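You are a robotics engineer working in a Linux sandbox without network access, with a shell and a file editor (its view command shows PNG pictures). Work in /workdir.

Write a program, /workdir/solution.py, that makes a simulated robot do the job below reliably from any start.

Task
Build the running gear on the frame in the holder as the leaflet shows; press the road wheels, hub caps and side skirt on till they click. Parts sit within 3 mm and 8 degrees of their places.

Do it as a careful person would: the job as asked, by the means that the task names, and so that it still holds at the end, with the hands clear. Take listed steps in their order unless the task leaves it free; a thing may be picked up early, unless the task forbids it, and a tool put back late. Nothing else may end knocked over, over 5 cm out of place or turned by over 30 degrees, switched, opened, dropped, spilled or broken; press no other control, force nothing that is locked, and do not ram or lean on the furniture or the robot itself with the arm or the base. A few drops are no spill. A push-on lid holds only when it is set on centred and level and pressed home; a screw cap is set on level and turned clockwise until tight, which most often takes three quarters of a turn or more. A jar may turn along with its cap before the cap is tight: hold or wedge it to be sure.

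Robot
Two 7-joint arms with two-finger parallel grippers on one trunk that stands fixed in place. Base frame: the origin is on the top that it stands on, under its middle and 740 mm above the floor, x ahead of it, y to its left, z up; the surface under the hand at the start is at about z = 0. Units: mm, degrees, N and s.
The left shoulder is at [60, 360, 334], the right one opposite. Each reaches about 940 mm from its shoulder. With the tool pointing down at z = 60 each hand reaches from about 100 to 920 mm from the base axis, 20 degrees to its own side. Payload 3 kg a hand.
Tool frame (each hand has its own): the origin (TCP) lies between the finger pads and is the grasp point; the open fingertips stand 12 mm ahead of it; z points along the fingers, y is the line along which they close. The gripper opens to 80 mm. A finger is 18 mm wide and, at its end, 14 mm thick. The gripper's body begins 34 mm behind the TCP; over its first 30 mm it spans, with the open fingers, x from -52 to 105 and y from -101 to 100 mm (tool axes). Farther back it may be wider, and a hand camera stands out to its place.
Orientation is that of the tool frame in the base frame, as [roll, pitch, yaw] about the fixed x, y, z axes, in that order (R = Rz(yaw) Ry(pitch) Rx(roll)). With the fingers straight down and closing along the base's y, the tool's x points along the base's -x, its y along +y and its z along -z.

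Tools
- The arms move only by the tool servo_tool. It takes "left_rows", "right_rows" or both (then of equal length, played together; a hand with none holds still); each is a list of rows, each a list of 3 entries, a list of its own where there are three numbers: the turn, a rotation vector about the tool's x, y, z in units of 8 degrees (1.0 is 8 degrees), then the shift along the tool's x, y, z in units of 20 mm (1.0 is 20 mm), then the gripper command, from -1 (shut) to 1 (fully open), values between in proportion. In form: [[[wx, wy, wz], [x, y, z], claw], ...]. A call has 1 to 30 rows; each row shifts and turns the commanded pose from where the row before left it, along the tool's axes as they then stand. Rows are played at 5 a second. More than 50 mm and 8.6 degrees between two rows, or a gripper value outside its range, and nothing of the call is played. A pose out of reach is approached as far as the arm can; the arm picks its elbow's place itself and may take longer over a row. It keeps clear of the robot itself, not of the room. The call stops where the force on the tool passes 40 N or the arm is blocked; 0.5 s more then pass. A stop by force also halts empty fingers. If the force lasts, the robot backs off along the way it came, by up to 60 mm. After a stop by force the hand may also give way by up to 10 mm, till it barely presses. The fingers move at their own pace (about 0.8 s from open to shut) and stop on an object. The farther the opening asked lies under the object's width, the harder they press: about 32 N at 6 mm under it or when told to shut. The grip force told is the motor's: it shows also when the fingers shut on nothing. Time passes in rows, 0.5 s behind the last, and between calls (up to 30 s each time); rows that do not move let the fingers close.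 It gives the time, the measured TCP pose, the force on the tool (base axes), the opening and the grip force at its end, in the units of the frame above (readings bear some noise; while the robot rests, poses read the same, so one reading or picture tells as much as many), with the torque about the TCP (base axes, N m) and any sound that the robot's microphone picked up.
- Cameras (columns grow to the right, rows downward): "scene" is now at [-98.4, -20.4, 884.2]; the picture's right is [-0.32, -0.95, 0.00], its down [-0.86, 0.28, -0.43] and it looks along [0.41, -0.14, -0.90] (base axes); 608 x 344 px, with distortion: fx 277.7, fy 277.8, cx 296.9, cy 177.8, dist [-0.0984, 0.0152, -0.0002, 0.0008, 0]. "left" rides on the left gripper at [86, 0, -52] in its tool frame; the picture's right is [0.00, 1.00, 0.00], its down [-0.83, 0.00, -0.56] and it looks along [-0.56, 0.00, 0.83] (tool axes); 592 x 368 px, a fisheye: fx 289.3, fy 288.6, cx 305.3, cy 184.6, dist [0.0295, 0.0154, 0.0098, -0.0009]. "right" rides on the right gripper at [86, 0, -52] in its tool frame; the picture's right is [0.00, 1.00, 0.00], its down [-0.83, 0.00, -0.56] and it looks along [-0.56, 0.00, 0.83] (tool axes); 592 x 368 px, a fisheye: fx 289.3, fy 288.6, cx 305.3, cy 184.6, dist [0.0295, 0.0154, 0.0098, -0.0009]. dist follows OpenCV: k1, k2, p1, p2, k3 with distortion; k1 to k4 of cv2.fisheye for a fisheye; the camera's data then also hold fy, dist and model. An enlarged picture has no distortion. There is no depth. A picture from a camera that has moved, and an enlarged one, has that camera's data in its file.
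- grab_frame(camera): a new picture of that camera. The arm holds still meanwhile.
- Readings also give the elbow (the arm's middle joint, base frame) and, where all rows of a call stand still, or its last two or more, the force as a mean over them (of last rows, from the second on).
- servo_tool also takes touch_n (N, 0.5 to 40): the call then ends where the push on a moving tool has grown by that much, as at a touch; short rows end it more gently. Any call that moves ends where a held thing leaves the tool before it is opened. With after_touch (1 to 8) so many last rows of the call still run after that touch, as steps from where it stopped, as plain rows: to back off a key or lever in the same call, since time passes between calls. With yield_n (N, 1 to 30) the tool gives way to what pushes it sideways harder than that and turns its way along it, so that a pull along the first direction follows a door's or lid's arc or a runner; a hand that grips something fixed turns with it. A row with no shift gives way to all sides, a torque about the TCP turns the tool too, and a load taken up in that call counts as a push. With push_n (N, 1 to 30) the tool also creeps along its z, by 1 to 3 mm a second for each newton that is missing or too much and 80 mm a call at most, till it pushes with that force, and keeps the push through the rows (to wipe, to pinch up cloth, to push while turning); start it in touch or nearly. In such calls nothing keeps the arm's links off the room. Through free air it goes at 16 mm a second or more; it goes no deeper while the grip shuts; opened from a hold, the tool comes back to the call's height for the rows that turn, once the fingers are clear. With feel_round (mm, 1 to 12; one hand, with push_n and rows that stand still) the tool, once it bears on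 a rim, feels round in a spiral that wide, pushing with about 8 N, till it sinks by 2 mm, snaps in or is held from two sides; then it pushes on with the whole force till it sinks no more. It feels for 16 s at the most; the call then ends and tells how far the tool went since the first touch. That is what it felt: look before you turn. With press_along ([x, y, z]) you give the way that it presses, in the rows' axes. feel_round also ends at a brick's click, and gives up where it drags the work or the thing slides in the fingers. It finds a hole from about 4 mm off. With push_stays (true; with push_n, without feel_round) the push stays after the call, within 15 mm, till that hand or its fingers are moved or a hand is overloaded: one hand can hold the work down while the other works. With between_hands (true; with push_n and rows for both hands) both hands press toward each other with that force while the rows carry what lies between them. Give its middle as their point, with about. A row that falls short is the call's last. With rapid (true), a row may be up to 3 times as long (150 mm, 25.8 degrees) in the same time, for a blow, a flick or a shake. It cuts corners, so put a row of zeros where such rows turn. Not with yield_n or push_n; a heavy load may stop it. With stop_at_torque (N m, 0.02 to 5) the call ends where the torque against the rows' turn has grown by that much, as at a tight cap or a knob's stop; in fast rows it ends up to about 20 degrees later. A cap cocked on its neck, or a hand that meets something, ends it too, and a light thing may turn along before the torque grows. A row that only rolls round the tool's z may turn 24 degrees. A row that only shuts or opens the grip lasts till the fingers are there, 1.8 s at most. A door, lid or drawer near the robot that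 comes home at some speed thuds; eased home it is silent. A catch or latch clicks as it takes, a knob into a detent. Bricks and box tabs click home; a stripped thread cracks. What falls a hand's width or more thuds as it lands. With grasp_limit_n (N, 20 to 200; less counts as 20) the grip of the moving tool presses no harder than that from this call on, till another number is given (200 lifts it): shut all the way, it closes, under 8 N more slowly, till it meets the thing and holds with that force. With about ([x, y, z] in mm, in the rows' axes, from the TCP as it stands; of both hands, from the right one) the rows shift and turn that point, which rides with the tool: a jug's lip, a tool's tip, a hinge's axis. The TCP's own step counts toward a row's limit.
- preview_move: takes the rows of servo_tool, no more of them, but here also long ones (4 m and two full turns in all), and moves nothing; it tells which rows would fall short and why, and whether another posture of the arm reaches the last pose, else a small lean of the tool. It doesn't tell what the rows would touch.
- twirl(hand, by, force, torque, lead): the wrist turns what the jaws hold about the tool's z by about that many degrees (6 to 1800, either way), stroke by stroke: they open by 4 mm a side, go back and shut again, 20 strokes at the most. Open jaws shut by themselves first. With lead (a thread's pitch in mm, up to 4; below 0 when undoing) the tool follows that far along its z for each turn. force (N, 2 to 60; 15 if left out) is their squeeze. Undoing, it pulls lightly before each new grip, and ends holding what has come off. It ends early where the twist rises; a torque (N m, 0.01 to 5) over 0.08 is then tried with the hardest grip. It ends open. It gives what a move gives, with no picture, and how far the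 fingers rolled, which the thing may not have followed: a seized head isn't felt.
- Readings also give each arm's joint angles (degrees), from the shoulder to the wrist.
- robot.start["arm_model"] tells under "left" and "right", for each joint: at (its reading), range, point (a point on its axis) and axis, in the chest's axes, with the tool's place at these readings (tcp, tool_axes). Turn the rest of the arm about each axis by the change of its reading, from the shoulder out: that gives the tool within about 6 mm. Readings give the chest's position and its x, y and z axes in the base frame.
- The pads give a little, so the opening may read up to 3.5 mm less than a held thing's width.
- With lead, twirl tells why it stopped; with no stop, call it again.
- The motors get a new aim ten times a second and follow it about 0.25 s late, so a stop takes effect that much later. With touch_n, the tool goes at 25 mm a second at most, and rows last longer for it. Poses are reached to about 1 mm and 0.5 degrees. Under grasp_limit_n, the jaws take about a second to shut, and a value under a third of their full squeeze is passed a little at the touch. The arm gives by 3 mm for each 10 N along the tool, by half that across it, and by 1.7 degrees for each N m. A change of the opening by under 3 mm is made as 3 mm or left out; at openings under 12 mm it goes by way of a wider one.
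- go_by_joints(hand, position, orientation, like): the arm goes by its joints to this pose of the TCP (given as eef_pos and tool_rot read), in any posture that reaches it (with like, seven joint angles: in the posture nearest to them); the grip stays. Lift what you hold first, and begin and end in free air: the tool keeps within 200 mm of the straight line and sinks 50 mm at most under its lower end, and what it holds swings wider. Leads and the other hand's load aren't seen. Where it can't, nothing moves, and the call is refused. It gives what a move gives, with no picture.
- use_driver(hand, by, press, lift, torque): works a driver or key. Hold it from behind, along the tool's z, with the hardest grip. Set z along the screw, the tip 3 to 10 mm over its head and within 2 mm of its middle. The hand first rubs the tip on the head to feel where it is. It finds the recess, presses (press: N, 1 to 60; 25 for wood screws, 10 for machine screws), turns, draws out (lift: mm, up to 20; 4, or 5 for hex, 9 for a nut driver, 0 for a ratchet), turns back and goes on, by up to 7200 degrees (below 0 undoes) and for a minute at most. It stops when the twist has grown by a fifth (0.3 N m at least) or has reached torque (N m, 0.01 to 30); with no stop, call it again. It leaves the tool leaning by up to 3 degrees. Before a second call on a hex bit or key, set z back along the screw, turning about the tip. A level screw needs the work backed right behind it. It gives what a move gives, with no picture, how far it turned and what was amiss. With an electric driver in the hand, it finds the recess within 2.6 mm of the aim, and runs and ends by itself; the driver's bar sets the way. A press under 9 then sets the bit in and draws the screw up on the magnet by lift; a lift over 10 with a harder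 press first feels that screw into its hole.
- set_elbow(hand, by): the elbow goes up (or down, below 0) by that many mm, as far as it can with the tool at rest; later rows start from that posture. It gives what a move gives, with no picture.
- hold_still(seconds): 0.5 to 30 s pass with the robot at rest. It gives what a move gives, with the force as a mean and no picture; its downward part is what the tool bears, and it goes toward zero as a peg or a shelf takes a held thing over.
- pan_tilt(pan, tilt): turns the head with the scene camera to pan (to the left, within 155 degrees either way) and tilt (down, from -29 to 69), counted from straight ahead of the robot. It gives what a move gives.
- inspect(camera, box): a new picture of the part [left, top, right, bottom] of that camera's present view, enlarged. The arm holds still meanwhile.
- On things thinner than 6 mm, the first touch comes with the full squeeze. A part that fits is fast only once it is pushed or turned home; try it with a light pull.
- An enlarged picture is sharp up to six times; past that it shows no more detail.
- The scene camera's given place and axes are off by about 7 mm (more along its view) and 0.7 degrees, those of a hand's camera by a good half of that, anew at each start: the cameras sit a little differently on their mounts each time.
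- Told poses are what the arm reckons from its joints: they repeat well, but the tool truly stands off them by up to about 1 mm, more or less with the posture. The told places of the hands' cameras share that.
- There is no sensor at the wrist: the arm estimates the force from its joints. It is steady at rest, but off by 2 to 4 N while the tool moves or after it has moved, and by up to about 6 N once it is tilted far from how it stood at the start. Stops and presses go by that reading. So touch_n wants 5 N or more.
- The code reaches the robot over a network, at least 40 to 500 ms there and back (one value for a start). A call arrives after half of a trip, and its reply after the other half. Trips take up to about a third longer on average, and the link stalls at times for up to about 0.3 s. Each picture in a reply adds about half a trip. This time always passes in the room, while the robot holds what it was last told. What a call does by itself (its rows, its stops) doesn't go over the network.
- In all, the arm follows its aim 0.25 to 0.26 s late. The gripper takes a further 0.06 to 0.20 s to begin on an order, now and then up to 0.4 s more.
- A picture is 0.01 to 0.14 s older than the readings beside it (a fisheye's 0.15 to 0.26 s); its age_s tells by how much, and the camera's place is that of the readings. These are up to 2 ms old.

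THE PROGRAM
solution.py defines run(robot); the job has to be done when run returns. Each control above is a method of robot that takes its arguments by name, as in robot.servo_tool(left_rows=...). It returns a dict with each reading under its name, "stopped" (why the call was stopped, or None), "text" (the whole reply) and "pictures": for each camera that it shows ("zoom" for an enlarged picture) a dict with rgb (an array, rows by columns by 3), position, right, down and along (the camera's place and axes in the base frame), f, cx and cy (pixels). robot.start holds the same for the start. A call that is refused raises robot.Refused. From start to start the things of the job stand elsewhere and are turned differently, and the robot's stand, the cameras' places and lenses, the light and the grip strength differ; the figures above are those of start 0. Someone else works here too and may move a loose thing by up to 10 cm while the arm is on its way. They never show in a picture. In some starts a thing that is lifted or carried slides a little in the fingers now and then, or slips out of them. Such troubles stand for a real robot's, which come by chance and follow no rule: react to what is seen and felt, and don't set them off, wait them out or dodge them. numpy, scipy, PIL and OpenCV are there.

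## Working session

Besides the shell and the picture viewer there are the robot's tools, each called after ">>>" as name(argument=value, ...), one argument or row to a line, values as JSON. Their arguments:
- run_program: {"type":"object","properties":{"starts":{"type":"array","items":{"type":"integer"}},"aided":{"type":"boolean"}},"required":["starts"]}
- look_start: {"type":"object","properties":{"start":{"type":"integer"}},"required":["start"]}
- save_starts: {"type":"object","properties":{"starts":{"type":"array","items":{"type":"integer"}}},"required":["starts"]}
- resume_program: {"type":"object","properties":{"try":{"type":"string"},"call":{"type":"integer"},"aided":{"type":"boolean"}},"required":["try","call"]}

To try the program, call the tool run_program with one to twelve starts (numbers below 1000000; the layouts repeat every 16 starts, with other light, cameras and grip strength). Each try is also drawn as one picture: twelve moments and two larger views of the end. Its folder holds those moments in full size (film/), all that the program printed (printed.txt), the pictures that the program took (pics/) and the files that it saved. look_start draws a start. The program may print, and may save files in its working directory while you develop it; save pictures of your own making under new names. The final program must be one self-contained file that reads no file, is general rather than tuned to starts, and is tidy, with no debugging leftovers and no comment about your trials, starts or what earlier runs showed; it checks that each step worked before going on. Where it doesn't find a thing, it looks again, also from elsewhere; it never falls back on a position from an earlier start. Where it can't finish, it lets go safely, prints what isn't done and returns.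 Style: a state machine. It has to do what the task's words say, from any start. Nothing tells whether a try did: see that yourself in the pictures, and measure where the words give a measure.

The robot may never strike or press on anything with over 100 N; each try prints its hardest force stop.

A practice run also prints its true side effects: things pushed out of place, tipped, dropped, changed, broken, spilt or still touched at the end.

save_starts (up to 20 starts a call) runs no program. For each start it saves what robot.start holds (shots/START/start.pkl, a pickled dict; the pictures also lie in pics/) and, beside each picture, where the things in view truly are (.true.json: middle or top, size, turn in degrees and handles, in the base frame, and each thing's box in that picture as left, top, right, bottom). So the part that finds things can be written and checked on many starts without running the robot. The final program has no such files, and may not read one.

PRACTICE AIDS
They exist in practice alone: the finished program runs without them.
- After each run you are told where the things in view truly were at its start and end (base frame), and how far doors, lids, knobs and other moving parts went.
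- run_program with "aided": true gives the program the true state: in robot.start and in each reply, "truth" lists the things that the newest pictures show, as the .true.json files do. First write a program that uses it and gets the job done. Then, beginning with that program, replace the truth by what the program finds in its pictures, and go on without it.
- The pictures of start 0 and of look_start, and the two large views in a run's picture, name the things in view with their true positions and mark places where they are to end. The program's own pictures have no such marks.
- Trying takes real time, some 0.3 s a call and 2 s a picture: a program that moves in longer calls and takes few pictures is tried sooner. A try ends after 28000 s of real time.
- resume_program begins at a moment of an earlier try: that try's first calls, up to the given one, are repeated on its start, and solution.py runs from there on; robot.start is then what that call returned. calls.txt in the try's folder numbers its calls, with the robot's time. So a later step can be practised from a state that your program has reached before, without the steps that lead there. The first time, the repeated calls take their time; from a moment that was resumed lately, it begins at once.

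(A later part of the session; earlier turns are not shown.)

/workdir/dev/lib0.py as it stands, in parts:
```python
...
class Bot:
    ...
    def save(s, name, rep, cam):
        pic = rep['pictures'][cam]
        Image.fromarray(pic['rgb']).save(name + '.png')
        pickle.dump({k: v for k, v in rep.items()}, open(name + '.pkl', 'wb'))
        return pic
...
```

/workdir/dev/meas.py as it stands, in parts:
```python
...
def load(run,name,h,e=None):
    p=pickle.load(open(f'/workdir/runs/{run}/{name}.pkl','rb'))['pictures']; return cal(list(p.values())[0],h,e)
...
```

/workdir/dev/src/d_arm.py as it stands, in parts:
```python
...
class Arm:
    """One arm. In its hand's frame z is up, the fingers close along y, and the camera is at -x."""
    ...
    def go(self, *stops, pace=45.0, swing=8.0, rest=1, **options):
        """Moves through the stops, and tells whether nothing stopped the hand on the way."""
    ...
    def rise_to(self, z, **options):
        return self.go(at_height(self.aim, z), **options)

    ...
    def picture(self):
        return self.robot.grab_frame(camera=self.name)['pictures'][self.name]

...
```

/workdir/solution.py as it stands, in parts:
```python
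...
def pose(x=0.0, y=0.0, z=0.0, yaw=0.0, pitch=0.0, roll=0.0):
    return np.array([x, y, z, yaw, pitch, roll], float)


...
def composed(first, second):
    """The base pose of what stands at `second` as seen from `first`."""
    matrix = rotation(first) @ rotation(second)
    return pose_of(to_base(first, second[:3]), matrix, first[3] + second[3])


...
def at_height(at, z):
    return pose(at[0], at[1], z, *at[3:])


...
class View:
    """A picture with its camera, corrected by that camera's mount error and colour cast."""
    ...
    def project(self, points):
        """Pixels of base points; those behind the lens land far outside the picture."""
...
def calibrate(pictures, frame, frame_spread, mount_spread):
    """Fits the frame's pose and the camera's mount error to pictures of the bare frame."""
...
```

```bash
cd /workdir; ls; ls dev dev/src runs; wc -l dev/src/*; cat dev/src/a_geometry.py dev/src/b_vision.py
```

```text
dev
pics
runs
shots
solution.py
start0
dev:
ba.pkl
ba.py
cal.pkl
col.py
dv.py
e1.py
e2.py
e3.py
e4.py
e5.py
e6.py
e7.py
lib0.py
m2.py
meas.py
mont.py
poses5.pkl
src
t1.py
t2.py
t3.py
t4.py
tri.py

dev/src:
a_geometry.py
b_vision.py
c_parts.py
d_arm.py

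runs:
002_start1
003_start4
004_start4
005_start4
006_start4
007_start4
008_start5
009_start1
009_start17
010_start32
010_start34
010_start35
010_start36
010_start38
010_start39
010_start40
010_start42
010_start44
010_start45
010_start46
010_start47
  109 dev/src/a_geometry.py
  198 dev/src/b_vision.py
  181 dev/src/c_parts.py
  107 dev/src/d_arm.py
  595 total
"""Builds the running gear of a model tank on the side frame in its holder.

The order is the leaflet's: road wheels, idler and sprocket, hub caps, track, side skirt.
Units are mm, degrees and N. A pose is (x, y, z, yaw, pitch, roll) in the base frame.
A part's origin is the middle of its underside. The frame's origin lies on the table under
its middle, with y toward its front and x toward its posts.
"""
from dataclasses import dataclass
from typing import Callable

import cv2
import numpy as np
from scipy.spatial.transform import Rotation


# ------------------------------------------------------------------ geometry

def pose(x=0.0, y=0.0, z=0.0, yaw=0.0, pitch=0.0, roll=0.0):
    return np.array([x, y, z, yaw, pitch, roll], float)


def rotation(at):
    return Rotation.from_euler('ZYX', at[3:], degrees=True).as_matrix()


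def wrapped(angle, period=360.0):
    return (angle + period / 2) % period - period / 2


def pose_of(position, matrix, near_yaw):
    yaw, pitch, roll = Rotation.from_matrix(matrix).as_euler('ZYX', degrees=True)
    return pose(*position, near_yaw + wrapped(yaw - near_yaw), pitch, roll)


def to_base(at, points):
    return np.asarray(points, float) @ rotation(at).T + at[:3]


def to_local(at, points):
    return (np.asarray(points, float) - at[:3]) @ rotation(at)


def composed(first, second):
    """The base pose of what stands at `second` as seen from `first`."""
    matrix = rotation(first) @ rotation(second)
    return pose_of(to_base(first, second[:3]), matrix, first[3] + second[3])


def inverted(at):
    return pose_of(to_local(at, np.zeros(3)), rotation(at).T, -at[3])


def at_height(at, z):
    return pose(at[0], at[1], z, *at[3:])


def apart(first, second):
    return float(np.hypot(first[0] - second[0], first[1] - second[1]))


# A contour is an array of rows (x, y, nx, ny): points with their outward normals.

def circle(radius, centre=(0, 0), count=48, between=(0, 360)):
    angles = np.radians(between[0] + (np.arange(count) + 0.5) / count * (between[1] - between[0]))
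    normals = np.column_stack([np.cos(angles), np.sin(angles)])
    return np.hstack([centre + radius * normals, normals])


def segment(start, end, spacing):
    """A straight side; its outside lies to the right of the way from start to end."""
    start, way = np.asarray(start, float), np.subtract(end, start)
    length = np.hypot(*way)
    count = max(2, round(length / spacing))
    points = start + (np.arange(count)[:, None] + 0.5) / count * way
    return np.hstack([points, np.tile([way[1] / length, -way[0] / length], (count, 1))])


def rectangle(half_x, half_y, spacing):
    corners = [(half_x, -half_y), (half_x, half_y), (-half_x, half_y), (-half_x, -half_y)]
    return np.vstack([segment(corners[i - 1], corners[i], spacing) for i in range(4)])


def belt(pulleys, spacing):
    """The taut loop round circles (x, y, radius) that are listed anticlockwise."""
    headings = []
    for (x0, y0, r0), (x1, y1, r1) in zip(pulleys, pulleys[1:] + pulleys[:1]):
        spread = np.arccos((r0 - r1) / np.hypot(x1 - x0, y1 - y0))
        headings.append(np.arctan2(y1 - y0, x1 - x0) - spread)
    pieces = []
    for i, (x, y, radius) in enumerate(pulleys):
        wrap = (headings[i] - headings[i - 1]) % (2 * np.pi)
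        between = np.degrees([headings[i - 1], headings[i - 1] + wrap])
        pieces.append(circle(radius, (x, y), max(1, round(2 * wrap * radius / spacing)), between))
        normal = np.array([np.cos(headings[i]), np.sin(headings[i])])
        x1, y1, r1 = pulleys[(i + 1) % len(pulleys)]
        pieces.append(segment((x, y) + radius * normal, (x1, y1) + r1 * normal, spacing))
    return np.vstack(pieces)


def hollow(contour):
    return contour * [1, 1, -1, -1]


def grown(contour, by):
    return np.hstack([contour[:, :2] + by * contour[:, 2:], contour[:, 2:]])


def raised(contour, z):
    return np.column_stack([contour[:, :2], np.broadcast_to(z, len(contour))])


# ------------------------------------------------------------------ pictures

# Shades are (log R/G, log B/G, width), with the frame's plate balanced to PLATE_SHADE.
PLATE_SHADE = np.array([0.05, -0.15])
SHADES = {
    'tan': (0.06, -0.24, 0.10),
    'olive': (-0.22, -0.38, 0.17),
    'steel': (-0.03, 0.05, 0.14),
    'blue': (-0.40, 0.62, 0.25),
    'red': (1.00, -0.05, 0.50),
}


class View:
    """A picture with its camera, corrected by that camera's mount error and colour cast."""

    def __init__(self, picture, mount=np.zeros(6), cast=np.zeros(2)):
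        self.picture, self.cast, self.channels = picture, cast, {}
        self.colour = cv2.GaussianBlur(picture['rgb'].astype(np.float32), (0, 0), 0.6)
        self.size = np.array(self.colour.shape[1::-1])
        self.focal = np.array([picture['f'], picture.get('fy', picture['f'])])
        self.centre = np.array([picture['cx'], picture['cy']])
        self.remount(mount)

    def remount(self, mount):
        axes = np.array([self.picture[name] for name in ('right', 'down', 'along')], float)
        self.origin = self.picture['position'] + mount[:3] @ axes
        self.axes = rotation(mount) @ axes

    def project(self, points):
        """Pixels of base points; those behind the lens land far outside the picture."""
        x, y, z = np.moveaxis((points - self.origin) @ self.axes.T, -1, 0)
        lens = self.picture.get('dist')
        if self.picture.get('model') == 'fisheye':
            radius = np.hypot(x, y) + 1e-9
            angle = np.minimum(np.arctan2(radius, z), 1.5)
            gain = angle * np.polyval([*lens[::-1], 1], angle ** 2) / radius
            u, v = x * gain, y * gain
        else:
            u, v = x / np.maximum(z, 1e-3), y / np.maximum(z, 1e-3)
            if lens is not None:
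                k1, k2, p1, p2, k3 = lens
                square = np.minimum(u * u + v * v, 3.0)
                gain = np.polyval([k3, k2, k1, 1], square)
                u, v = (u * gain + 2 * p1 * u * v + p2 * (square + 2 * u * u),
                        v * gain + 2 * p2 * u * v + p1 * (square + 2 * v * v))
        return np.stack([u, v], -1) * self.focal + self.centre

    def shows(self, pixels, margin=4):
        return ((pixels > margin) & (pixels < self.size - 1 - margin)).all(-1)

    def shade(self):
        logs = np.log(cv2.GaussianBlur(self.colour, (0, 0), 0.8) + 6)
        return logs[..., [0, 2]] - logs[..., [1]] - self.cast.astype(np.float32)

    def channel(self, name):
        """An image that drops by about 1 where one leaves a region of that name."""
        if name not in self.channels:
            if name in SHADES:
                *middle, width = SHADES[name]
                image = np.exp(-0.5 * ((self.shade() - middle) ** 2).sum(-1) / width ** 2)
            else:
                image = np.log(self.colour.mean(-1) + 6) / (0.35 if name == 'light' else -0.35)
            self.channels[name] = image.astype(np.float32)
        return self.channels[name]

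    @staticmethod
    def sample(image, pixels):
        pixels = np.clip(pixels, -1e4, 1e4).astype(np.float32)
        return cv2.remap(image, pixels, None, cv2.INTER_LINEAR, borderMode=cv2.BORDER_REPLICATE)

    def plan(self, name, area, z, step):
        """A channel as seen from straight above over area (x0, x1, y0, y1) at height z."""
        x, y = np.meshgrid(np.arange(*area[:2], step), np.arange(*area[2:], step), indexing='ij')
        pixels = self.project(np.stack([x, y, np.full(x.shape, z)], -1))
        return self.sample(self.channel(name), pixels), self.shows(pixels), np.stack([x, y], -1)


@dataclass
class Edge:
    """A level contour of a part, swept along a convex profile of (outward, height) corners."""
    channel: str
    contour: np.ndarray
    profile: tuple

    def seen_from(self, eye):
        """The points of the contour's silhouette, in the part's frame."""
        out, z = np.array(self.profile, float).T
        toward = ((eye[:2] - self.contour[:, :2]) * self.contour[:, 2:]).sum(1)
        corner = np.argmax((out - toward[:, None]) / np.maximum(eye[2] - z, 1), axis=1)
        return raised(grown(self.contour, out[corner, None]), z[corner])


class Tracing:
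    """Where a picture shows one edge of a part that is taken to stand at a given pose."""

    def __init__(self, view, edge, at):
        points = edge.seen_from(to_local(at, view.origin))
        shown = view.shows(view.project(to_base(at, points)))
        self.view, self.channel, self.points = view, edge.channel, points[shown]
        outward = raised(edge.contour[shown, 2:], 0.0)
        pixels = self.pixels(at)
        across = view.project(to_base(at, self.points + 0.1 * outward)) - pixels
        along = view.project(to_base(at, self.points + 0.1 * np.cross(outward, [0, 0, 1]))) - pixels
        self.along = along / np.linalg.norm(along, axis=1, keepdims=True)
        normals = self.along[:, ::-1] * [1, -1]
        self.normals = normals * np.sign((normals * across).sum(1, keepdims=True))
        self.scale = view.focal[0] / np.linalg.norm(to_base(at, self.points) - view.origin, axis=1)

    def pixels(self, at):
        return self.view.project(to_base(at, self.points))

    def contrast(self, pixels, span):
        """How much the channel drops across the edge at each of the pixels, from 0 to 1."""
        image, step = self.view.channel(self.channel), (self.normals * span[:, None])[:, None]
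        drop = self.view.sample(image, pixels - step) - self.view.sample(image, pixels + step)
        return np.clip(drop, 0, 1)

    def follow(self, at, reach):
        """Finds the sharpest fitting edge within reach (mm) of each point."""
        start, limit = self.pixels(at), np.maximum(reach * self.scale, 1.6)
        offsets = np.arange(-np.ceil(limit.max()) - 1.5, np.ceil(limit.max()) + 1.6, 0.5)
        line = start[:, None] + offsets[:, None] * self.normals[:, None]
        colours = sum(self.view.sample(self.view.colour, line + side * self.along[:, None])
                      for side in (-1, 0, 1))
        slope = np.linalg.norm(colours[:, 2:] - colours[:, :-2], axis=-1)
        before, here, after = slope[:, :-2], slope[:, 1:-1], slope[:, 2:]
        offsets, line = offsets[2:-2], line[:, 2:-2]
        contrast = self.contrast(line, np.clip(0.3 * self.scale, 1.7, 3.0))
        nearness = np.clip(1.5 - np.abs(offsets) / limit[:, None], 0, 1)
        worth = (here >= before) & (here > after) & (nearness > 0.5)
        worth = worth * contrast * nearness * np.sqrt(here)
        best = np.arange(len(start)), worth.argmax(1)
        bend = np.minimum(before - 2 * here + after, -1e-6)[best]
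        offset = offsets[best[1]] + 0.25 * np.clip((before - after)[best] / bend, -1, 1)
        self.targets = start + offset[:, None] * self.normals
        self.trust = (worth[best] > 0) * np.clip(4 * contrast[best] - 0.6, 0, 1)
        return self

    def misfit(self, at):
        """The distance of each point from its edge, in units of the expected error."""
        miss = ((self.pixels(at) - self.targets) * self.normals).sum(1)
        return miss / np.hypot(0.35, 0.12 * self.scale)


def tracings(view, edges, at):
    every = (Tracing(view, edge, at) for edge in edges)
    return [tracing for tracing in every if len(tracing.points)]


def best_shift(view, edges, at, span):
    """The pose within span (mm) of `at`, at its height and turn, where the edges fit best."""
    ticks, step = np.linspace(-span, span, 21, retstep=True)
    shifts = np.stack(np.meshgrid(ticks, ticks, [0.0]), -1).reshape(-1, 3)
    score = -1e-3 * np.linalg.norm(shifts, axis=1)
    for tracing in tracings(view, edges, at):
        pixels = view.project(to_base(at, tracing.points)[:, None] + shifts)
        score += tracing.contrast(pixels, np.maximum(0.7 * step * tracing.scale, 1.5)).sum(0)
    return at + pose(*shifts[np.argmax(score)])


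def adjust(views, edges, prior, spread, span, reaches, arrange=lambda values: values):
    """Fits values, which `arrange` turns into a pose, so that the edges meet the pictures.

    Each picture is first searched within span (mm); then the edges are followed within each
    of the reaches in turn. Values with a spread of 0 stay at their prior. Returns the values,
    the share of the points in view that lie on an edge, and the share that is in view.
    """
    values, free = np.array(prior, float), np.flatnonzero(spread)
    weight = 1 / np.square(np.asarray(spread, float)[free])
    for reach in reaches:
        at, traced = arrange(values), []
        for view in views:
            start = best_shift(view, edges, at, span) if span else at
            traced += [tracing.follow(start, reach) for tracing in tracings(view, edges, start)]
        if not traced:
            return values, 0.0, 0.0

        def misfits(trial):
            trial_at = arrange(trial)
            return np.concatenate([tracing.misfit(trial_at) for tracing in traced])

        misfit, trust = misfits(values), np.concatenate([tracing.trust for tracing in traced])
        nudges = 0.01 * np.eye(len(values))[free]
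        slopes = np.column_stack([(misfits(values + nudge) - misfit) / 0.01 for nudge in nudges])
        change = np.zeros(len(free))
        for tolerance in np.geomspace(5 * (reach + span), 2.5, 8):
            say = trust / (1 + ((misfit + slopes @ change) / tolerance) ** 2) ** 2
            weighted = slopes.T * say * min(1, 30 / len(say))
            pull = weighted @ misfit + weight * (values - prior)[free]
            change = -np.linalg.solve(weighted @ slopes + np.diag(weight), pull)
        values[free] += change
        span = 0
    arrange(values)
    support = np.mean(trust * (np.abs(misfit + slopes @ change) < 2.5))
    return values, support, len(trust) / len(views) / sum(len(edge.contour) for edge in edges)
```

```bash
cd /workdir; cat dev/src/c_parts.py dev/src/d_arm.py dev/e7.py dev/dv.py; ls runs/010_start32 runs/010_start32/pics
```

```text
# ------------------------------------------------------------------ the kit

WHEEL_PINS = [(-11, y) for y in (-100, -60, -20, 20, 60, 100)]
IDLER_PIN, SPROCKET_PIN = (1, 139), (1, -139)
POSTS = [(29, 85), (29, -85)]
SKIRT_HOLES = [(9, 85), (9, -85)]
MAT_TOP, TRAY_FLOOR, PLATE_TOP = 2.0, 6.0, 13.0
WHEEL_PIN_TOP, END_PIN_TOP, POST_TOP = 26.2, 37.2, 42.0


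@dataclass(eq=False)
class Kind:
    """The shape and looks of a thing.

    Its stencil names a channel and the distances from the outline at which that channel is
    high and at which it is low. Its turns are the yaws that the stencil can't tell apart.
    """
    name: str
    outline: np.ndarray
    height: float
    stencil: tuple
    edges: list
    turns: tuple = (0,)

    def __post_init__(self):
        self.width, self.length = np.ptp(self.outline[:, :2], axis=0)
        self.is_round = self.length < 1.1 * self.width


def flat(channel, contour, z):
    return Edge(channel, contour, ((0, z),))


def swing_arm(pin):
    """The light arm that is moulded on the frame beside a road wheel's pin."""
    corners = [(8.5, -2.45, 0), (18.9, -2.45, 0), (18.9, 2.45, 0), (8.5, 2.45, 0)]
    corners = to_base(pose(*pin, yaw=40.3), corners)[:, :2]
    return np.vstack([segment(corners[i], corners[i + 1], 2) for i in range(3)])


def tooth(yaw):
    corners = [(12.1, -1.7, 0), (13.8, -1.4, 0), (13.8, 1.4, 0), (12.1, 1.7, 0)]
    corners = to_base(pose(yaw=yaw), corners)[:, :2]
    return np.vstack([segment(corners[i], corners[i + 1], 2) for i in range(3)])


def track_loop(thickness, spacing):
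    """The track's inner face, or the loop that lies that thickness outside it."""
    pulleys = [(7, -139, 15), (7, 139, 15), (-5, 100, 17), (-5, -100, 17)]
    return belt([(x, y, radius + thickness) for x, y, radius in pulleys], spacing)


PLATE = rectangle(36.9, 164.8, 8)
FRAME = Kind('frame', PLATE, PLATE_TOP, ('tan', (-25, -15, -6), (5, 10, 18)), [
    flat('light', PLATE, PLATE_TOP),
    flat('light', np.vstack([swing_arm(pin) for pin in WHEEL_PINS]), 13.6),
    flat('light', np.vstack([circle(1.8, pin, 6) for pin in WHEEL_PINS]), WHEEL_PIN_TOP),
], turns=(0, 180))

WHEEL = Kind('road wheel', circle(16), 16, ('light', (-12, -9, -6), (-1.5,)), [
    flat('light', circle(13.0), 16),
])

IDLER = Kind('idler', circle(14), 16, ('olive', (-8, -5, -2), (10, 14)), [
    Edge('olive', circle(14), ((-1, 16), (0, 15), (0, 1), (-1, 0))),
    flat('light', hollow(circle(3.4, count=16)), 16),
])

SPROCKET = Kind('sprocket', circle(14), 16, ('steel', (-7, -4), (10, 14)), [
    flat('light', hollow(circle(4.9, count=36)), 16),
    flat('light', np.vstack([tooth(yaw) for yaw in range(0, 360, 30)]), 15.4),
], turns=(-10, -5, 0, 5, 10, 15))

CAP = Kind('hub cap', circle(7.5), 11, ('red', (-5, -2), (9,)), [
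    Edge('red', circle(7.5), ((-7, 11), (-3.5, 10.5), (0, 9.2), (0, 0))),
])

TRACK = Kind('track', track_loop(4.5, 6), 18, ('dark', (-2.5,), (-20, 14)), [
    Edge('dark', hollow(track_loop(0, 5)), ((0, 18), (0, 0))),
    Edge('dark', track_loop(4.2, 10), ((0, 18), (0, 0))),
], turns=(0, 180))

SKIRT = Kind('side skirt', rectangle(17, 118, 5), 9, ('tan', (-3, -8), (7, 12)), [
    Edge('tan', rectangle(17, 118, 5), ((0, 9), (0, 0))),
    flat('light', np.vstack([hollow(circle(3.75, hole, 20)) for hole in SKIRT_HOLES]), 9),
], turns=(0, 180))

TRAY = Kind('tray', rectangle(135, 85, 6)[:, [1, 0, 3, 2]], 11, ('blue', (-12, -20), (12, 20)), [
    Edge('blue', rectangle(85, 135, 10), ((0, 11), (0, 4))),
])

# The leaflet is known by the foot of its face, which leans back.
LEAFLET_LEAN, LEAFLET_TOP = 0.53, 265
LEAFLET = Kind('leaflet', rectangle(30, 210, 10), 0, ('steel', (-10, -20), (14, 22)), [
    flat('steel', segment((-30, 200), (-30, -200), 8), 0),
])

ROUND_KINDS = (WHEEL, IDLER, SPROCKET, CAP)


# ------------------------------------------------------------------ finding things

def likely_places(view, kind, area, floor, count):
    """The best few poses of the kind's stencil within the area, taken to lie on that floor."""
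    step = 1.5 if kind.is_round else 3.0
    channel, highs, lows = kind.stencil
    image, shown, places = view.plan(channel, area, floor + kind.height, step)
    if not shown.any():
        return []
    image = cv2.GaussianBlur(np.where(shown, image, np.median(image[shown])), (0, 0), 0.7)
    half = int((np.hypot(kind.width, kind.length) / 2 + 1.5 * max(lows)) / step) + 2
    yaws = [0] if kind.is_round else range(-90, 90, 3)
    scores = []
    for yaw in yaws:
        kernel = np.zeros((2 * half + 1, 2 * half + 1), np.float32)
        for distances, sign in ((highs, 1), (lows, -1)):
            points = np.vstack([raised(grown(kind.outline, by), 0) for by in distances])
            cells = np.rint(to_base(pose(yaw=yaw), points)[:, :2] / step).astype(int) + half
            np.add.at(kernel, tuple(cells.T), sign / len(cells))
        scores.append(cv2.filter2D(image, -1, kernel, borderType=cv2.BORDER_REPLICATE))
    score, turn, found = np.max(scores, 0), np.argmax(scores, 0), []
    while len(found) < count and score.max() > 0.15:
        cell = np.unravel_index(score.argmax(), score.shape)
        found.append(pose(*places[cell], floor, yaws[turn[cell]]))
        score[np.linalg.norm(places - places[cell], axis=-1) < 0.8 * kind.width] = 0
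    return found


def lowered(view, kind, at, floor):
    """The pose on that floor at which the thing's top shows where it does at `at`."""
    top = at[:3] + (0, 0, kind.height)
    top = top + (top - view.origin) * (floor - at[2]) / (top[2] - view.origin[2])
    return pose(top[0], top[1], floor, *at[3:])


def fit_thing(view, kind, guess, spread, span, turns=None, arrange=lambda values: values):
    """The best of the fits that begin at the guess, turned each way that it may lie."""
    reaches = (2, 1, 0.5, 0.3) if kind.is_round else (5, 3, 1.5, 0.8, 0.5)
    spread = np.multiply(spread, [1, 1, 1, len(kind.turns) > 1 or not kind.is_round, 1, 1])
    fits = [adjust([view], kind.edges, guess + pose(yaw=turn), spread, span, reaches, arrange)
            for turn in turns or kind.turns]
    return max(fits, key=lambda fit: fit[1])


def find(view, kind, area, floor_at, count, least=0.5):
    """Poses of the things of a kind that lie in the area, the best seen first."""
    found = []
    for place in likely_places(view, kind, area, floor_at(None), count):
        guess = lowered(view, kind, place, floor_at(place))
        at, support, in_view = fit_thing(view, kind, guess, (20, 20, 1.5, 6, 0, 0), 5)
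        if support > least and in_view > 0.5:
            found.append((support, at))
    kept = []
    for _, at in sorted(found, key=lambda fit: -fit[0]):
        if all(apart(at, other) > 0.8 * kind.width for other in kept):
            kept.append(at)
    return kept


def colour_cast(view, frame):
    """The camera's colour cast, as the frame's plate shows it."""
    pixels = view.project(to_base(frame, raised(grown(PLATE, -12), PLATE_TOP)))
    shades = view.sample(view.shade(), pixels[None, view.shows(pixels)])[0]
    return view.cast + np.median(shades, 0) - PLATE_SHADE


def calibrate(pictures, frame, frame_spread, mount_spread):
    """Fits the frame's pose and the camera's mount error to pictures of the bare frame."""
    views = [View(picture) for picture in pictures]

    def arrange(values):
        for view in views:
            view.remount(values[6:])
        return values[:6]

    values, support, _ = adjust(views, FRAME.edges, np.r_[frame, np.zeros(6)],
                                np.r_[frame_spread, mount_spread], 25, (5, 4, 3, 2, 1, 0.5, 0.5), arrange)
    cast = np.mean([colour_cast(view, values[:6]) for view in views], 0)
    return values[:6], values[6:], cast, support


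# ------------------------------------------------------------------ the arms

TOOL_DOWN = np.diag([-1.0, 1.0, -1.0])
FINGERTIP = 12.0
GIVE = 0.33  # mm that the arm yields along the tool for each N


class Arm:
    """One arm. In its hand's frame z is up, the fingers close along y, and the camera is at -x."""

    def __init__(self, robot, name):
        self.robot, self.name = robot, name
        self.side = 1 if name == 'left' else -1
        shoulder = robot.start['arm_model'][name]['point'][0]
        self.base = np.add(robot.start['chest position'], shoulder)[:2]
        self.aim = pose()
        self.read(robot.start)
        self.aim, self.opening = self.at.copy(), self.gap
        self.mount, self.cast, self.frame = np.zeros(6), np.zeros(2), None
        self.clicks = 0

    def read(self, reply):
        tool = Rotation.from_euler('xyz', reply[self.name + '_tool_rot'], degrees=True)
        self.at = pose_of(reply[self.name + '_eef_pos'], tool.as_matrix() @ TOOL_DOWN, self.aim[3])
        self.gap = reply[self.name + '_finger_gap']

    def rows(self, stops, pace, swing):
        """Rows that lead from the present aim through the stops in straight lines."""
        rows, here = [], self.aim
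        for stop in stops:
            way = stop - here
            count = max(1, np.linalg.norm(way[:3]) / pace, np.linalg.norm(way[3:]) / swing)
            for step in np.linspace(here, stop, int(np.ceil(count)) + 1)[1:]:
                axes = rotation(here) @ TOOL_DOWN
                turn = Rotation.from_matrix(axes.T @ rotation(step) @ TOOL_DOWN)
                rows.append([(turn.as_rotvec(degrees=True) / 8).tolist(),
                             ((step - here)[:3] @ axes / 20).tolist(), self.opening / 40 - 1])
                here = step
        return rows

    def play(self, rows, **options):
        for first in range(0, len(rows), 30):
            reply = self.robot.servo_tool(**{self.name + '_rows': rows[first:first + 30]}, **options)
            self.clicks += 'snap' in str(reply.get('heard'))
            if reply['stopped']:
                break
        return reply

    def go(self, *stops, pace=45.0, swing=8.0, rest=1, **options):
        """Moves through the stops, and tells whether nothing stopped the hand on the way."""
        moving = np.ptp([self.aim, *stops], axis=0) > 1e-6
        reply = self.play(self.rows([*stops] + [stops[-1]] * rest, pace, swing), **options)
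        self.aim = stops[-1].copy()
        self.read(reply)
        astray = np.abs(self.at - self.aim) > (3, 3, 4, 1, 1, 1)
        if reply['stopped']:
            astray |= moving
        self.aim[astray] = self.at[astray]
        return not reply['stopped']

    def rise_to(self, z, **options):
        return self.go(at_height(self.aim, z), **options)

    def touch_down(self, z, force=7.0, pace=3.0):
        """Goes down to z or until it touches something, and tells whether it did touch."""
        return not self.rise_to(z, pace=pace, rest=0, touch_n=force)

    def settle(self, goal, tolerance):
        """Steers the hand to where it reads the goal; its joints stick by about a millimetre."""
        for _ in range(5):
            miss = goal - self.at
            if (np.abs(miss) <= tolerance).all():
                break
            self.go(self.aim + miss * (np.abs(miss) > np.divide(tolerance, 2)))

    def press(self, force, *stops, rest=8, **options):
        """Pushes down with a force, through any stops, and then takes the push off again."""
        end = stops[-1] if stops else self.aim
        reply = self.play(self.rows([*stops] + [end] * rest, 4.0, 1.0), push_n=force, **options)
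        self.aim = end.copy()
        self.read(reply)
        if reply['stopped'] or 'feel_round' in options:
            self.aim[:2] = self.at[:2]
        depth = self.at[2]
        self.aim[2] = depth - GIVE * max(0.0, reply[self.name + '_force'][2])
        self.rise_to(depth, pace=5.0, rest=0)
        return depth

    def grip(self, opening):
        self.opening = opening
        self.read(self.play(self.rows([self.aim], 1.0, 1.0)))

    def reaches(self, *stops):
        rows = self.rows(stops, 400.0, 60.0)
        return 'every row is in reach' in self.robot.preview_move(**{self.name + '_rows': rows})['text']

    def picture(self):
        return self.robot.grab_frame(camera=self.name)['pictures'][self.name]

    def view(self):
        return View(self.picture(), self.mount, self.cast)

    def close_view(self, box):
        picture = self.robot.inspect(camera=self.name, box=[int(side) for side in box])
        return View(picture['pictures']['zoom'], self.mount, self.cast)
def run(robot):
    arms=[Arm(robot,n) for n in ('left','right')]
    def park(a): a.go(pose(400,380*a.side,450,-90*a.side if a.frame is not None else 0))
    for a in arms: park(a)
    r=robot.pan_tilt(pan=0,tilt=62); print(r.keys())
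    pic=robot.grab_frame(camera='scene'); T=pic['truth']; pic=pic['pictures']['scene']
    fr=[t for t in T if 'frame' in t['name']][0]['centre']
    v=View(pic)
    f=likely_places(v,FRAME,(100,700,-500,500),0,2); print('frame seeds',f,fr)
    frame=pose(fr[0]+5,fr[1]-5)
    for s in (1,-1):
        px=v.project(np.array([[x,fr[1]+s*y,10.] for x in (70,620) for y in (-60,560)]))
        lo=np.maximum(px.min(0),0); hi=np.minimum(px.max(0),v.size)
        z=robot.inspect(camera='scene',box=[int(b) for b in (*lo,*hi)])['pictures']['zoom']; print(lo,hi,z['rgb'].shape,z['f'])
    for a in arms:
        pics=[]
        for at in (pose(10,0,150,0),pose(-11,100*a.side,90,-90*a.side),pose(-11,-70*a.side,90,-90*a.side)):
            a.go(composed(frame,at),rest=2); pics.append(a.picture())
        a.frame,a.mount,a.cast,s=calibrate(pics,frame,(30,30,.5,3,0,0),(5,5,8,.5,.5,.5))
        print(a.name,np.round(a.frame,2),np.round(a.mount,2),np.round(a.cast,2),s)
        if a.side==1: park(a)
# offline helpers
import pickle, json, glob, os, sys, time
from PIL import Image, ImageDraw
for f in sorted(glob.glob('/workdir/dev/src/[a-d]_*.py')): exec(compile(open(f).read(), f, 'exec'))
np.set_printoptions(suppress=True, precision=2, linewidth=200)
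def pk(path):
    return list(pickle.load(open(path,'rb'))['pictures'].values())[0]
def draw(view, edges, at, scale=1, box=None, reach=.5):
    im = cv2.resize(view.picture['rgb'], None, fx=scale, fy=scale, interpolation=cv2.INTER_CUBIC)
    allp=[]
    for t in tracings(view, edges, at):
        t.follow(at, reach); m=t.misfit(at)
        for p, tr, mm in zip(t.pixels(at), t.trust, m):
            q=(p+.5)*scale-.5; allp.append(q)
            cv2.circle(im, (int(round(q[0]*16)), int(round(q[1]*16))), 20, (0,255,0) if tr>.5 and abs(mm)<2.5 else (255,0,0), -1, cv2.LINE_AA, 4)
    if box and allp:
        c=(np.min(allp,0)+np.max(allp,0))/2
        im=cv2.getRectSubPix(im,(box,box),(float(round(c[0])),float(round(c[1]))))
    return im
def sheet(ims, cols, name='a', labels=None, rot=True):
    h=max(i.shape[0] for i in ims); w=max(i.shape[1] for i in ims)
    M=np.zeros(((len(ims)+cols-1)//cols*h, cols*w, 3), np.uint8)
    for k,i in enumerate(ims):
        if i.ndim==2: i=np.dstack([i]*3)
        i=np.ascontiguousarray(i[::-1,::-1] if rot else i)
        if labels: cv2.putText(i,labels[k],(3,14),cv2.FONT_HERSHEY_SIMPLEX,.45,(255,255,0),1,cv2.LINE_AA)
        M[k//cols*h:k//cols*h+i.shape[0], k%cols*w:k%cols*w+i.shape[1]]=i
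    Image.fromarray(M).save(f'/workdir/pics/{name}.png')
runs/010_start32:
calls.txt
film
film.png
pics
printed.txt
solution.py

runs/010_start32/pics:
000_left.json
000_left.png
000_right.json
000_right.png
000_scene.json
000_scene.png
005_scene.json
005_scene.png
```

```bash
cd /workdir; cat runs/010_start32/calls.txt | cut -c1-200; python3 -c "
from PIL import Image
ims=[Image.open(f'runs/010_start{s}/pics/005_scene.png') for s in (32,34,35,42)]
M=Image.new('RGB',(1216,688))
for k,i in enumerate(ims): M.paste(i,(k%2*608,k//2*344))
M.save('pics/a.png')"; cat runs/010_start32/pics/005_scene.json
```

```text
1 1.9 s servo_tool
2 4.8 s servo_tool
3 6.3 s pan_tilt
4 6.6 s grab_frame
{"position": [-91.9, -0.0, 887.0], "right": [0.0005, -1.0, 0.0], "down": [-0.8833, -0.0004, -0.4687], "along": [0.4687, 0.0002, -0.8833], "f": 261.0, "cx": 296.9, "cy": 177.8, "fy": 261.0, "dist": [-0.0984, 0.0152, -0.0002, 0.0008, 0], "model": "radial", "age_s": 0.054}
```

View /workdir/pics/a.png

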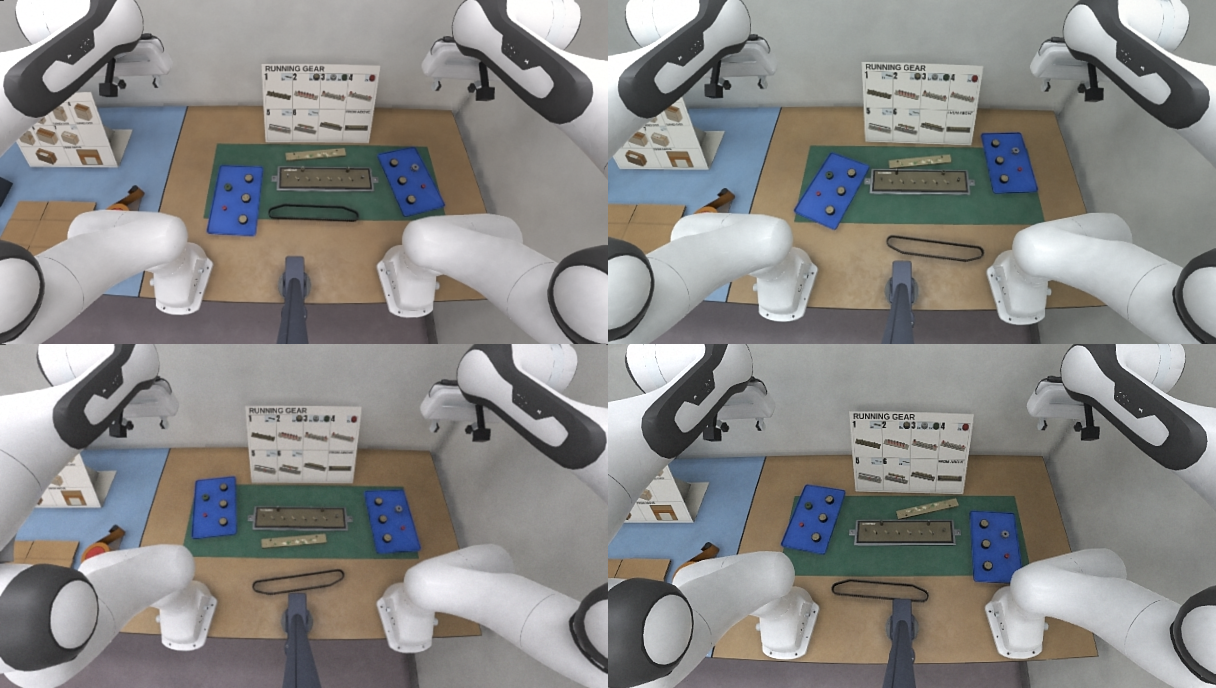

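```bash
cd /workdir; sed -i 's/self.aim, self.opening = self.at.copy(), self.gap$/self.aim, self.opening = self.at.copy(), min(self.gap, 80.0)/' dev/src/d_arm.py
python3 - <<'E'
import json
t=json.load(open('/workdir/shots/4/pics/000_scene.true.json'))
for x in t['things']: print({k:v for k,v in x.items() if k not in('box',)})
E
cat > dev/e7.py <<'E'
import pickle
def run(robot):
    arms=[Arm(robot,n) for n in ('left','right')]
    def park(a): a.go(pose(400,380*a.side,450,-90*a.side if a.frame is not None else 0))
    for a in arms: park(a)
    r=robot.pan_tilt(pan=0,tilt=62)
    pic=robot.grab_frame(camera='scene'); T=pic['truth']; pic=pic['pictures']['scene']
    fr=[t for t in robot.start['truth'] if 'frame' in t['name']][0]['centre']
    D=dict(T=T,T0=robot.start['truth'],scene=pic,zoom=[],cal={},look=[])
    v=View(pic)
    frame=pose(fr[0]+5,fr[1]-5)
    for s in (1,-1):
        px=v.project(np.array([[x,fr[1]+s*y,10.] for x in (70,620) for y in (-60,560)]))
        lo=np.maximum(px.min(0),0); hi=np.minimum(px.max(0),v.size)
        D['zoom'].append(robot.inspect(camera='scene',box=[int(b) for b in (*lo,*hi)])['pictures']['zoom'])
    for a in arms:
        pics=[]
        for at in (pose(10,0,150,0),pose(-11,100*a.side,90,-90*a.side),pose(-11,-70*a.side,90,-90*a.side)):
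            a.go(composed(frame,at),rest=2); pics.append(a.picture())
        a.frame,a.mount,a.cast,s=calibrate(pics,frame,(30,30,.5,3,0,0),(5,5,8,.5,.5,.5))
        print(a.name,np.round(a.frame,2),np.round(a.mount,2),np.round(a.cast,2),round(s,2))
        D['cal'][a.name]=(a.frame,a.mount,a.cast,pics)
        a.rise_to(170)
        done=set()
        for t in T:
            c=t['centre']; n=t['name']
            key=[k for k in ('wheel','idler','sprocket','cap','track','skirt') if k in n]
            if not key: continue
            key=key[0] if 'idler' not in n else 'idler'
            long=key in('track','skirt')
            if long:
                if (a.side==1)!=(key=='track'): continue
                at=pose(max(c[0],230) if key=='track' else min(c[0],fr[0]+60),c[1],170,-90*a.side)
            else:
                if c[1]*a.side<fr[1]*a.side or key in done or np.hypot(*(np.array(c[:2])-a.base))<270 or c[0]>fr[0]+100: continue
                done.add(key)
                at=pose(c[0],c[1],75,-90*a.side)
            a.go(at_height(at,170),at,rest=2)
            r=robot.grab_frame(camera=a.name)
            D['look'].append((a.name,key,n,r['pictures'][a.name],r['truth']))
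            a.rise_to(170,rest=0)
        if a.side==1: park(a)
    pickle.dump(D,open('d.pkl','wb'))
E
cat dev/src/[a-d]_*.py dev/e7.py > solution.py
```

```text
{'name': 'smooth idler', 'centre': [317.0, 344.0, 14.0], 'size': [28.0, 28.0, 16.0], 'yaw': -70.0, 'tilt': 0, 'foot_top_z': [6.0, 22.0]}
{'name': 'toothed sprocket', 'centre': [482.0, -399.0, 14.0], 'size': [28.0, 28.0, 16.0], 'yaw': -96.0, 'tilt': 0, 'foot_top_z': [6.0, 22.0]}
{'name': 'moulded track', 'centre': [199.0, -12.0, 10.0], 'size': [317.0, 53.0, 18.0], 'yaw': 113.0, 'tilt': 1, 'foot_top_z': [0.0, 21.0]}
{'name': 'big road wheel', 'centre': [230.0, 235.0, 14.0], 'size': [32.0, 32.0, 16.0], 'yaw': -70.0, 'tilt': 0, 'foot_top_z': [6.0, 22.0]}
{'name': 'big road wheel', 'centre': [305.0, 263.0, 14.0], 'size': [32.0, 32.0, 16.0], 'yaw': -70.0, 'tilt': 0, 'foot_top_z': [6.0, 22.0]}
{'name': 'big road wheel', 'centre': [380.0, 291.0, 14.0], 'size': [32.0, 32.0, 16.0], 'yaw': -70.0, 'tilt': 0, 'foot_top_z': [6.0, 22.0]}
{'name': 'big road wheel', 'centre': [370.0, -316.0, 14.0], 'size': [32.0, 32.0, 16.0], 'yaw': -96.0, 'tilt': 0, 'foot_top_z': [6.0, 22.0]}
{'name': 'big road wheel', 'centre': [450.0, -324.0, 14.0], 'size': [32.0, 32.0, 16.0], 'yaw': -96.0, 'tilt': 0, 'foot_top_z': [6.0, 22.0]}
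{'name': 'big road wheel', 'centre': [529.0, -332.0, 14.0], 'size': [32.0, 32.0, 16.0], 'yaw': -96.0, 'tilt': 0, 'foot_top_z': [6.0, 22.0]}
{'name': 'hub cap', 'centre': [242.0, 316.0, 11.0], 'size': [15.0, 15.0, 11.0], 'yaw': -70.0, 'tilt': 0, 'foot_top_z': [6.0, 17.0]}
{'name': 'hub cap', 'centre': [402.0, -391.0, 11.0], 'size': [15.0, 15.0, 11.0], 'yaw': -96.0, 'tilt': 0, 'foot_top_z': [6.0, 17.0]}
{'name': 'side skirt', 'centre': [497.0, 62.0, 6.0], 'size': [236.0, 34.0, 9.0], 'yaw': -95.0, 'tilt': 0, 'foot_top_z': [2.0, 11.0]}
{'name': 'leaflet', 'centre': [648.0, -10.0, 133.0], 'size': [420.0, 193.0, 265.0], 'yaw': -90.0, 'tilt': 0, 'foot_top_z': [0.0, 265.0]}
{'name': 'track side frame', 'centre': [380.0, -10.0, 25.0], 'size': [330.0, 74.0, 34.0], 'yaw': -90.0, 'tilt': 0, 'foot_top_z': [8.0, 42.0]}
{'name': 'blue kitting tray', 'centre': [292.0, 297.0, 7.0], 'size': [170.0, 270.0, 11.0], 'yaw': -70.0, 'tilt': 0, 'foot_top_z': [2.0, 13.0]}
{'name': 'blue kitting tray', 'centre': [446.0, -360.0, 7.0], 'size': [170.0, 270.0, 11.0], 'yaw': -96.0, 'tilt': 0, 'foot_top_z': [2.0, 13.0]}
```

>>> run_program(
  starts=[32],
  aided=true,
)

```text
start 32: the program ran to its end; ended at 64 s after 39 calls; force stops 0; side effects: none; picture: runs/011_start32/film.png
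truly, at the start (base frame, mm): smooth idler middle [336.0, 248.0, 14.0], turned -92.0 degrees; toothed sprocket middle [428.0, -461.0, 14.0], turned -76.0 degrees; moulded track middle [244.0, -63.0, 11.0], turned 88.0 degrees; big road wheel middle [213.0, 180.0, 14.0], turned -92.0 degrees; big road wheel middle [293.0, 177.0, 14.0], turned -92.0 degrees; big road wheel middle [373.0, 175.0, 14.0], turned -92.0 degrees; big road wheel middle [294.0, -419.0, 14.0], turned -76.0 degrees; big road wheel middle [372.0, -400.0, 14.0], turned -76.0 degrees; big road wheel middle [450.0, -381.0, 14.0], turned -76.0 degrees; hub cap middle [256.0, 251.0, 11.0], turned -92.0 degrees; side skirt middle [487.0, -78.0, 6.0], turned -83.0 degrees; leaflet middle [643.0, -85.0, 133.0], turned -89.0 degrees; track side frame middle [380.0, -110.0, 25.0], turned -90.0 degrees; blue kitting tray middle [294.0, 213.0, 7.0], turned -92.0 degrees; blue kitting tray middle [381.0, -435.0, 7.0], turned -76.0 degrees
truly, at the end (base frame, mm): smooth idler middle [336.0, 248.0, 14.0], turned -92.0 degrees; toothed sprocket middle [428.0, -461.0, 14.0], turned -76.0 degrees; moulded track middle [244.0, -63.0, 11.0], turned 88.0 degrees; big road wheel middle [213.0, 180.0, 14.0], turned -92.0 degrees; big road wheel middle [293.0, 177.0, 14.0], turned -92.0 degrees; big road wheel middle [373.0, 175.0, 14.0], turned -92.0 degrees; big road wheel middle [294.0, -419.0, 14.0], turned -76.0 degrees; big road wheel middle [372.0, -400.0, 14.0], turned -76.0 degrees; big road wheel middle [450.0, -381.0, 14.0], turned -76.0 degrees; hub cap middle [256.0, 251.0, 11.0], turned -92.0 degrees; hub cap middle [350.0, -480.0, 11.0], turned -76.0 degrees; side skirt middle [487.0, -78.0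, 6.0], turned -83.0 degrees; track side frame middle [380.0, -110.0, 25.0], turned -90.0 degrees; leaflet middle [643.0, -85.0, 133.0], turned -89.0 degrees; blue kitting tray middle [294.0, 213.0, 7.0], turned -92.0 degrees; blue kitting tray middle [381.0, -435.0, 7.0], turned -76.0 degrees
left [ 3.8057e+02 -1.0968e+02 -1.0000e-02 -5.0000e-02  0.0000e+00  0.0000e+00] [-2.87 -0.24 -2.48 -0.21  0.02  0.04] [ 0.04 -0.05] 0.94
right [ 3.7950e+02 -1.1054e+02 -1.0000e-02  2.0000e-02  0.0000e+00  0.0000e+00] [ 3.    2.17  0.49  0.34  0.09 -0.11] [-0.02  0.01] 0.93
```

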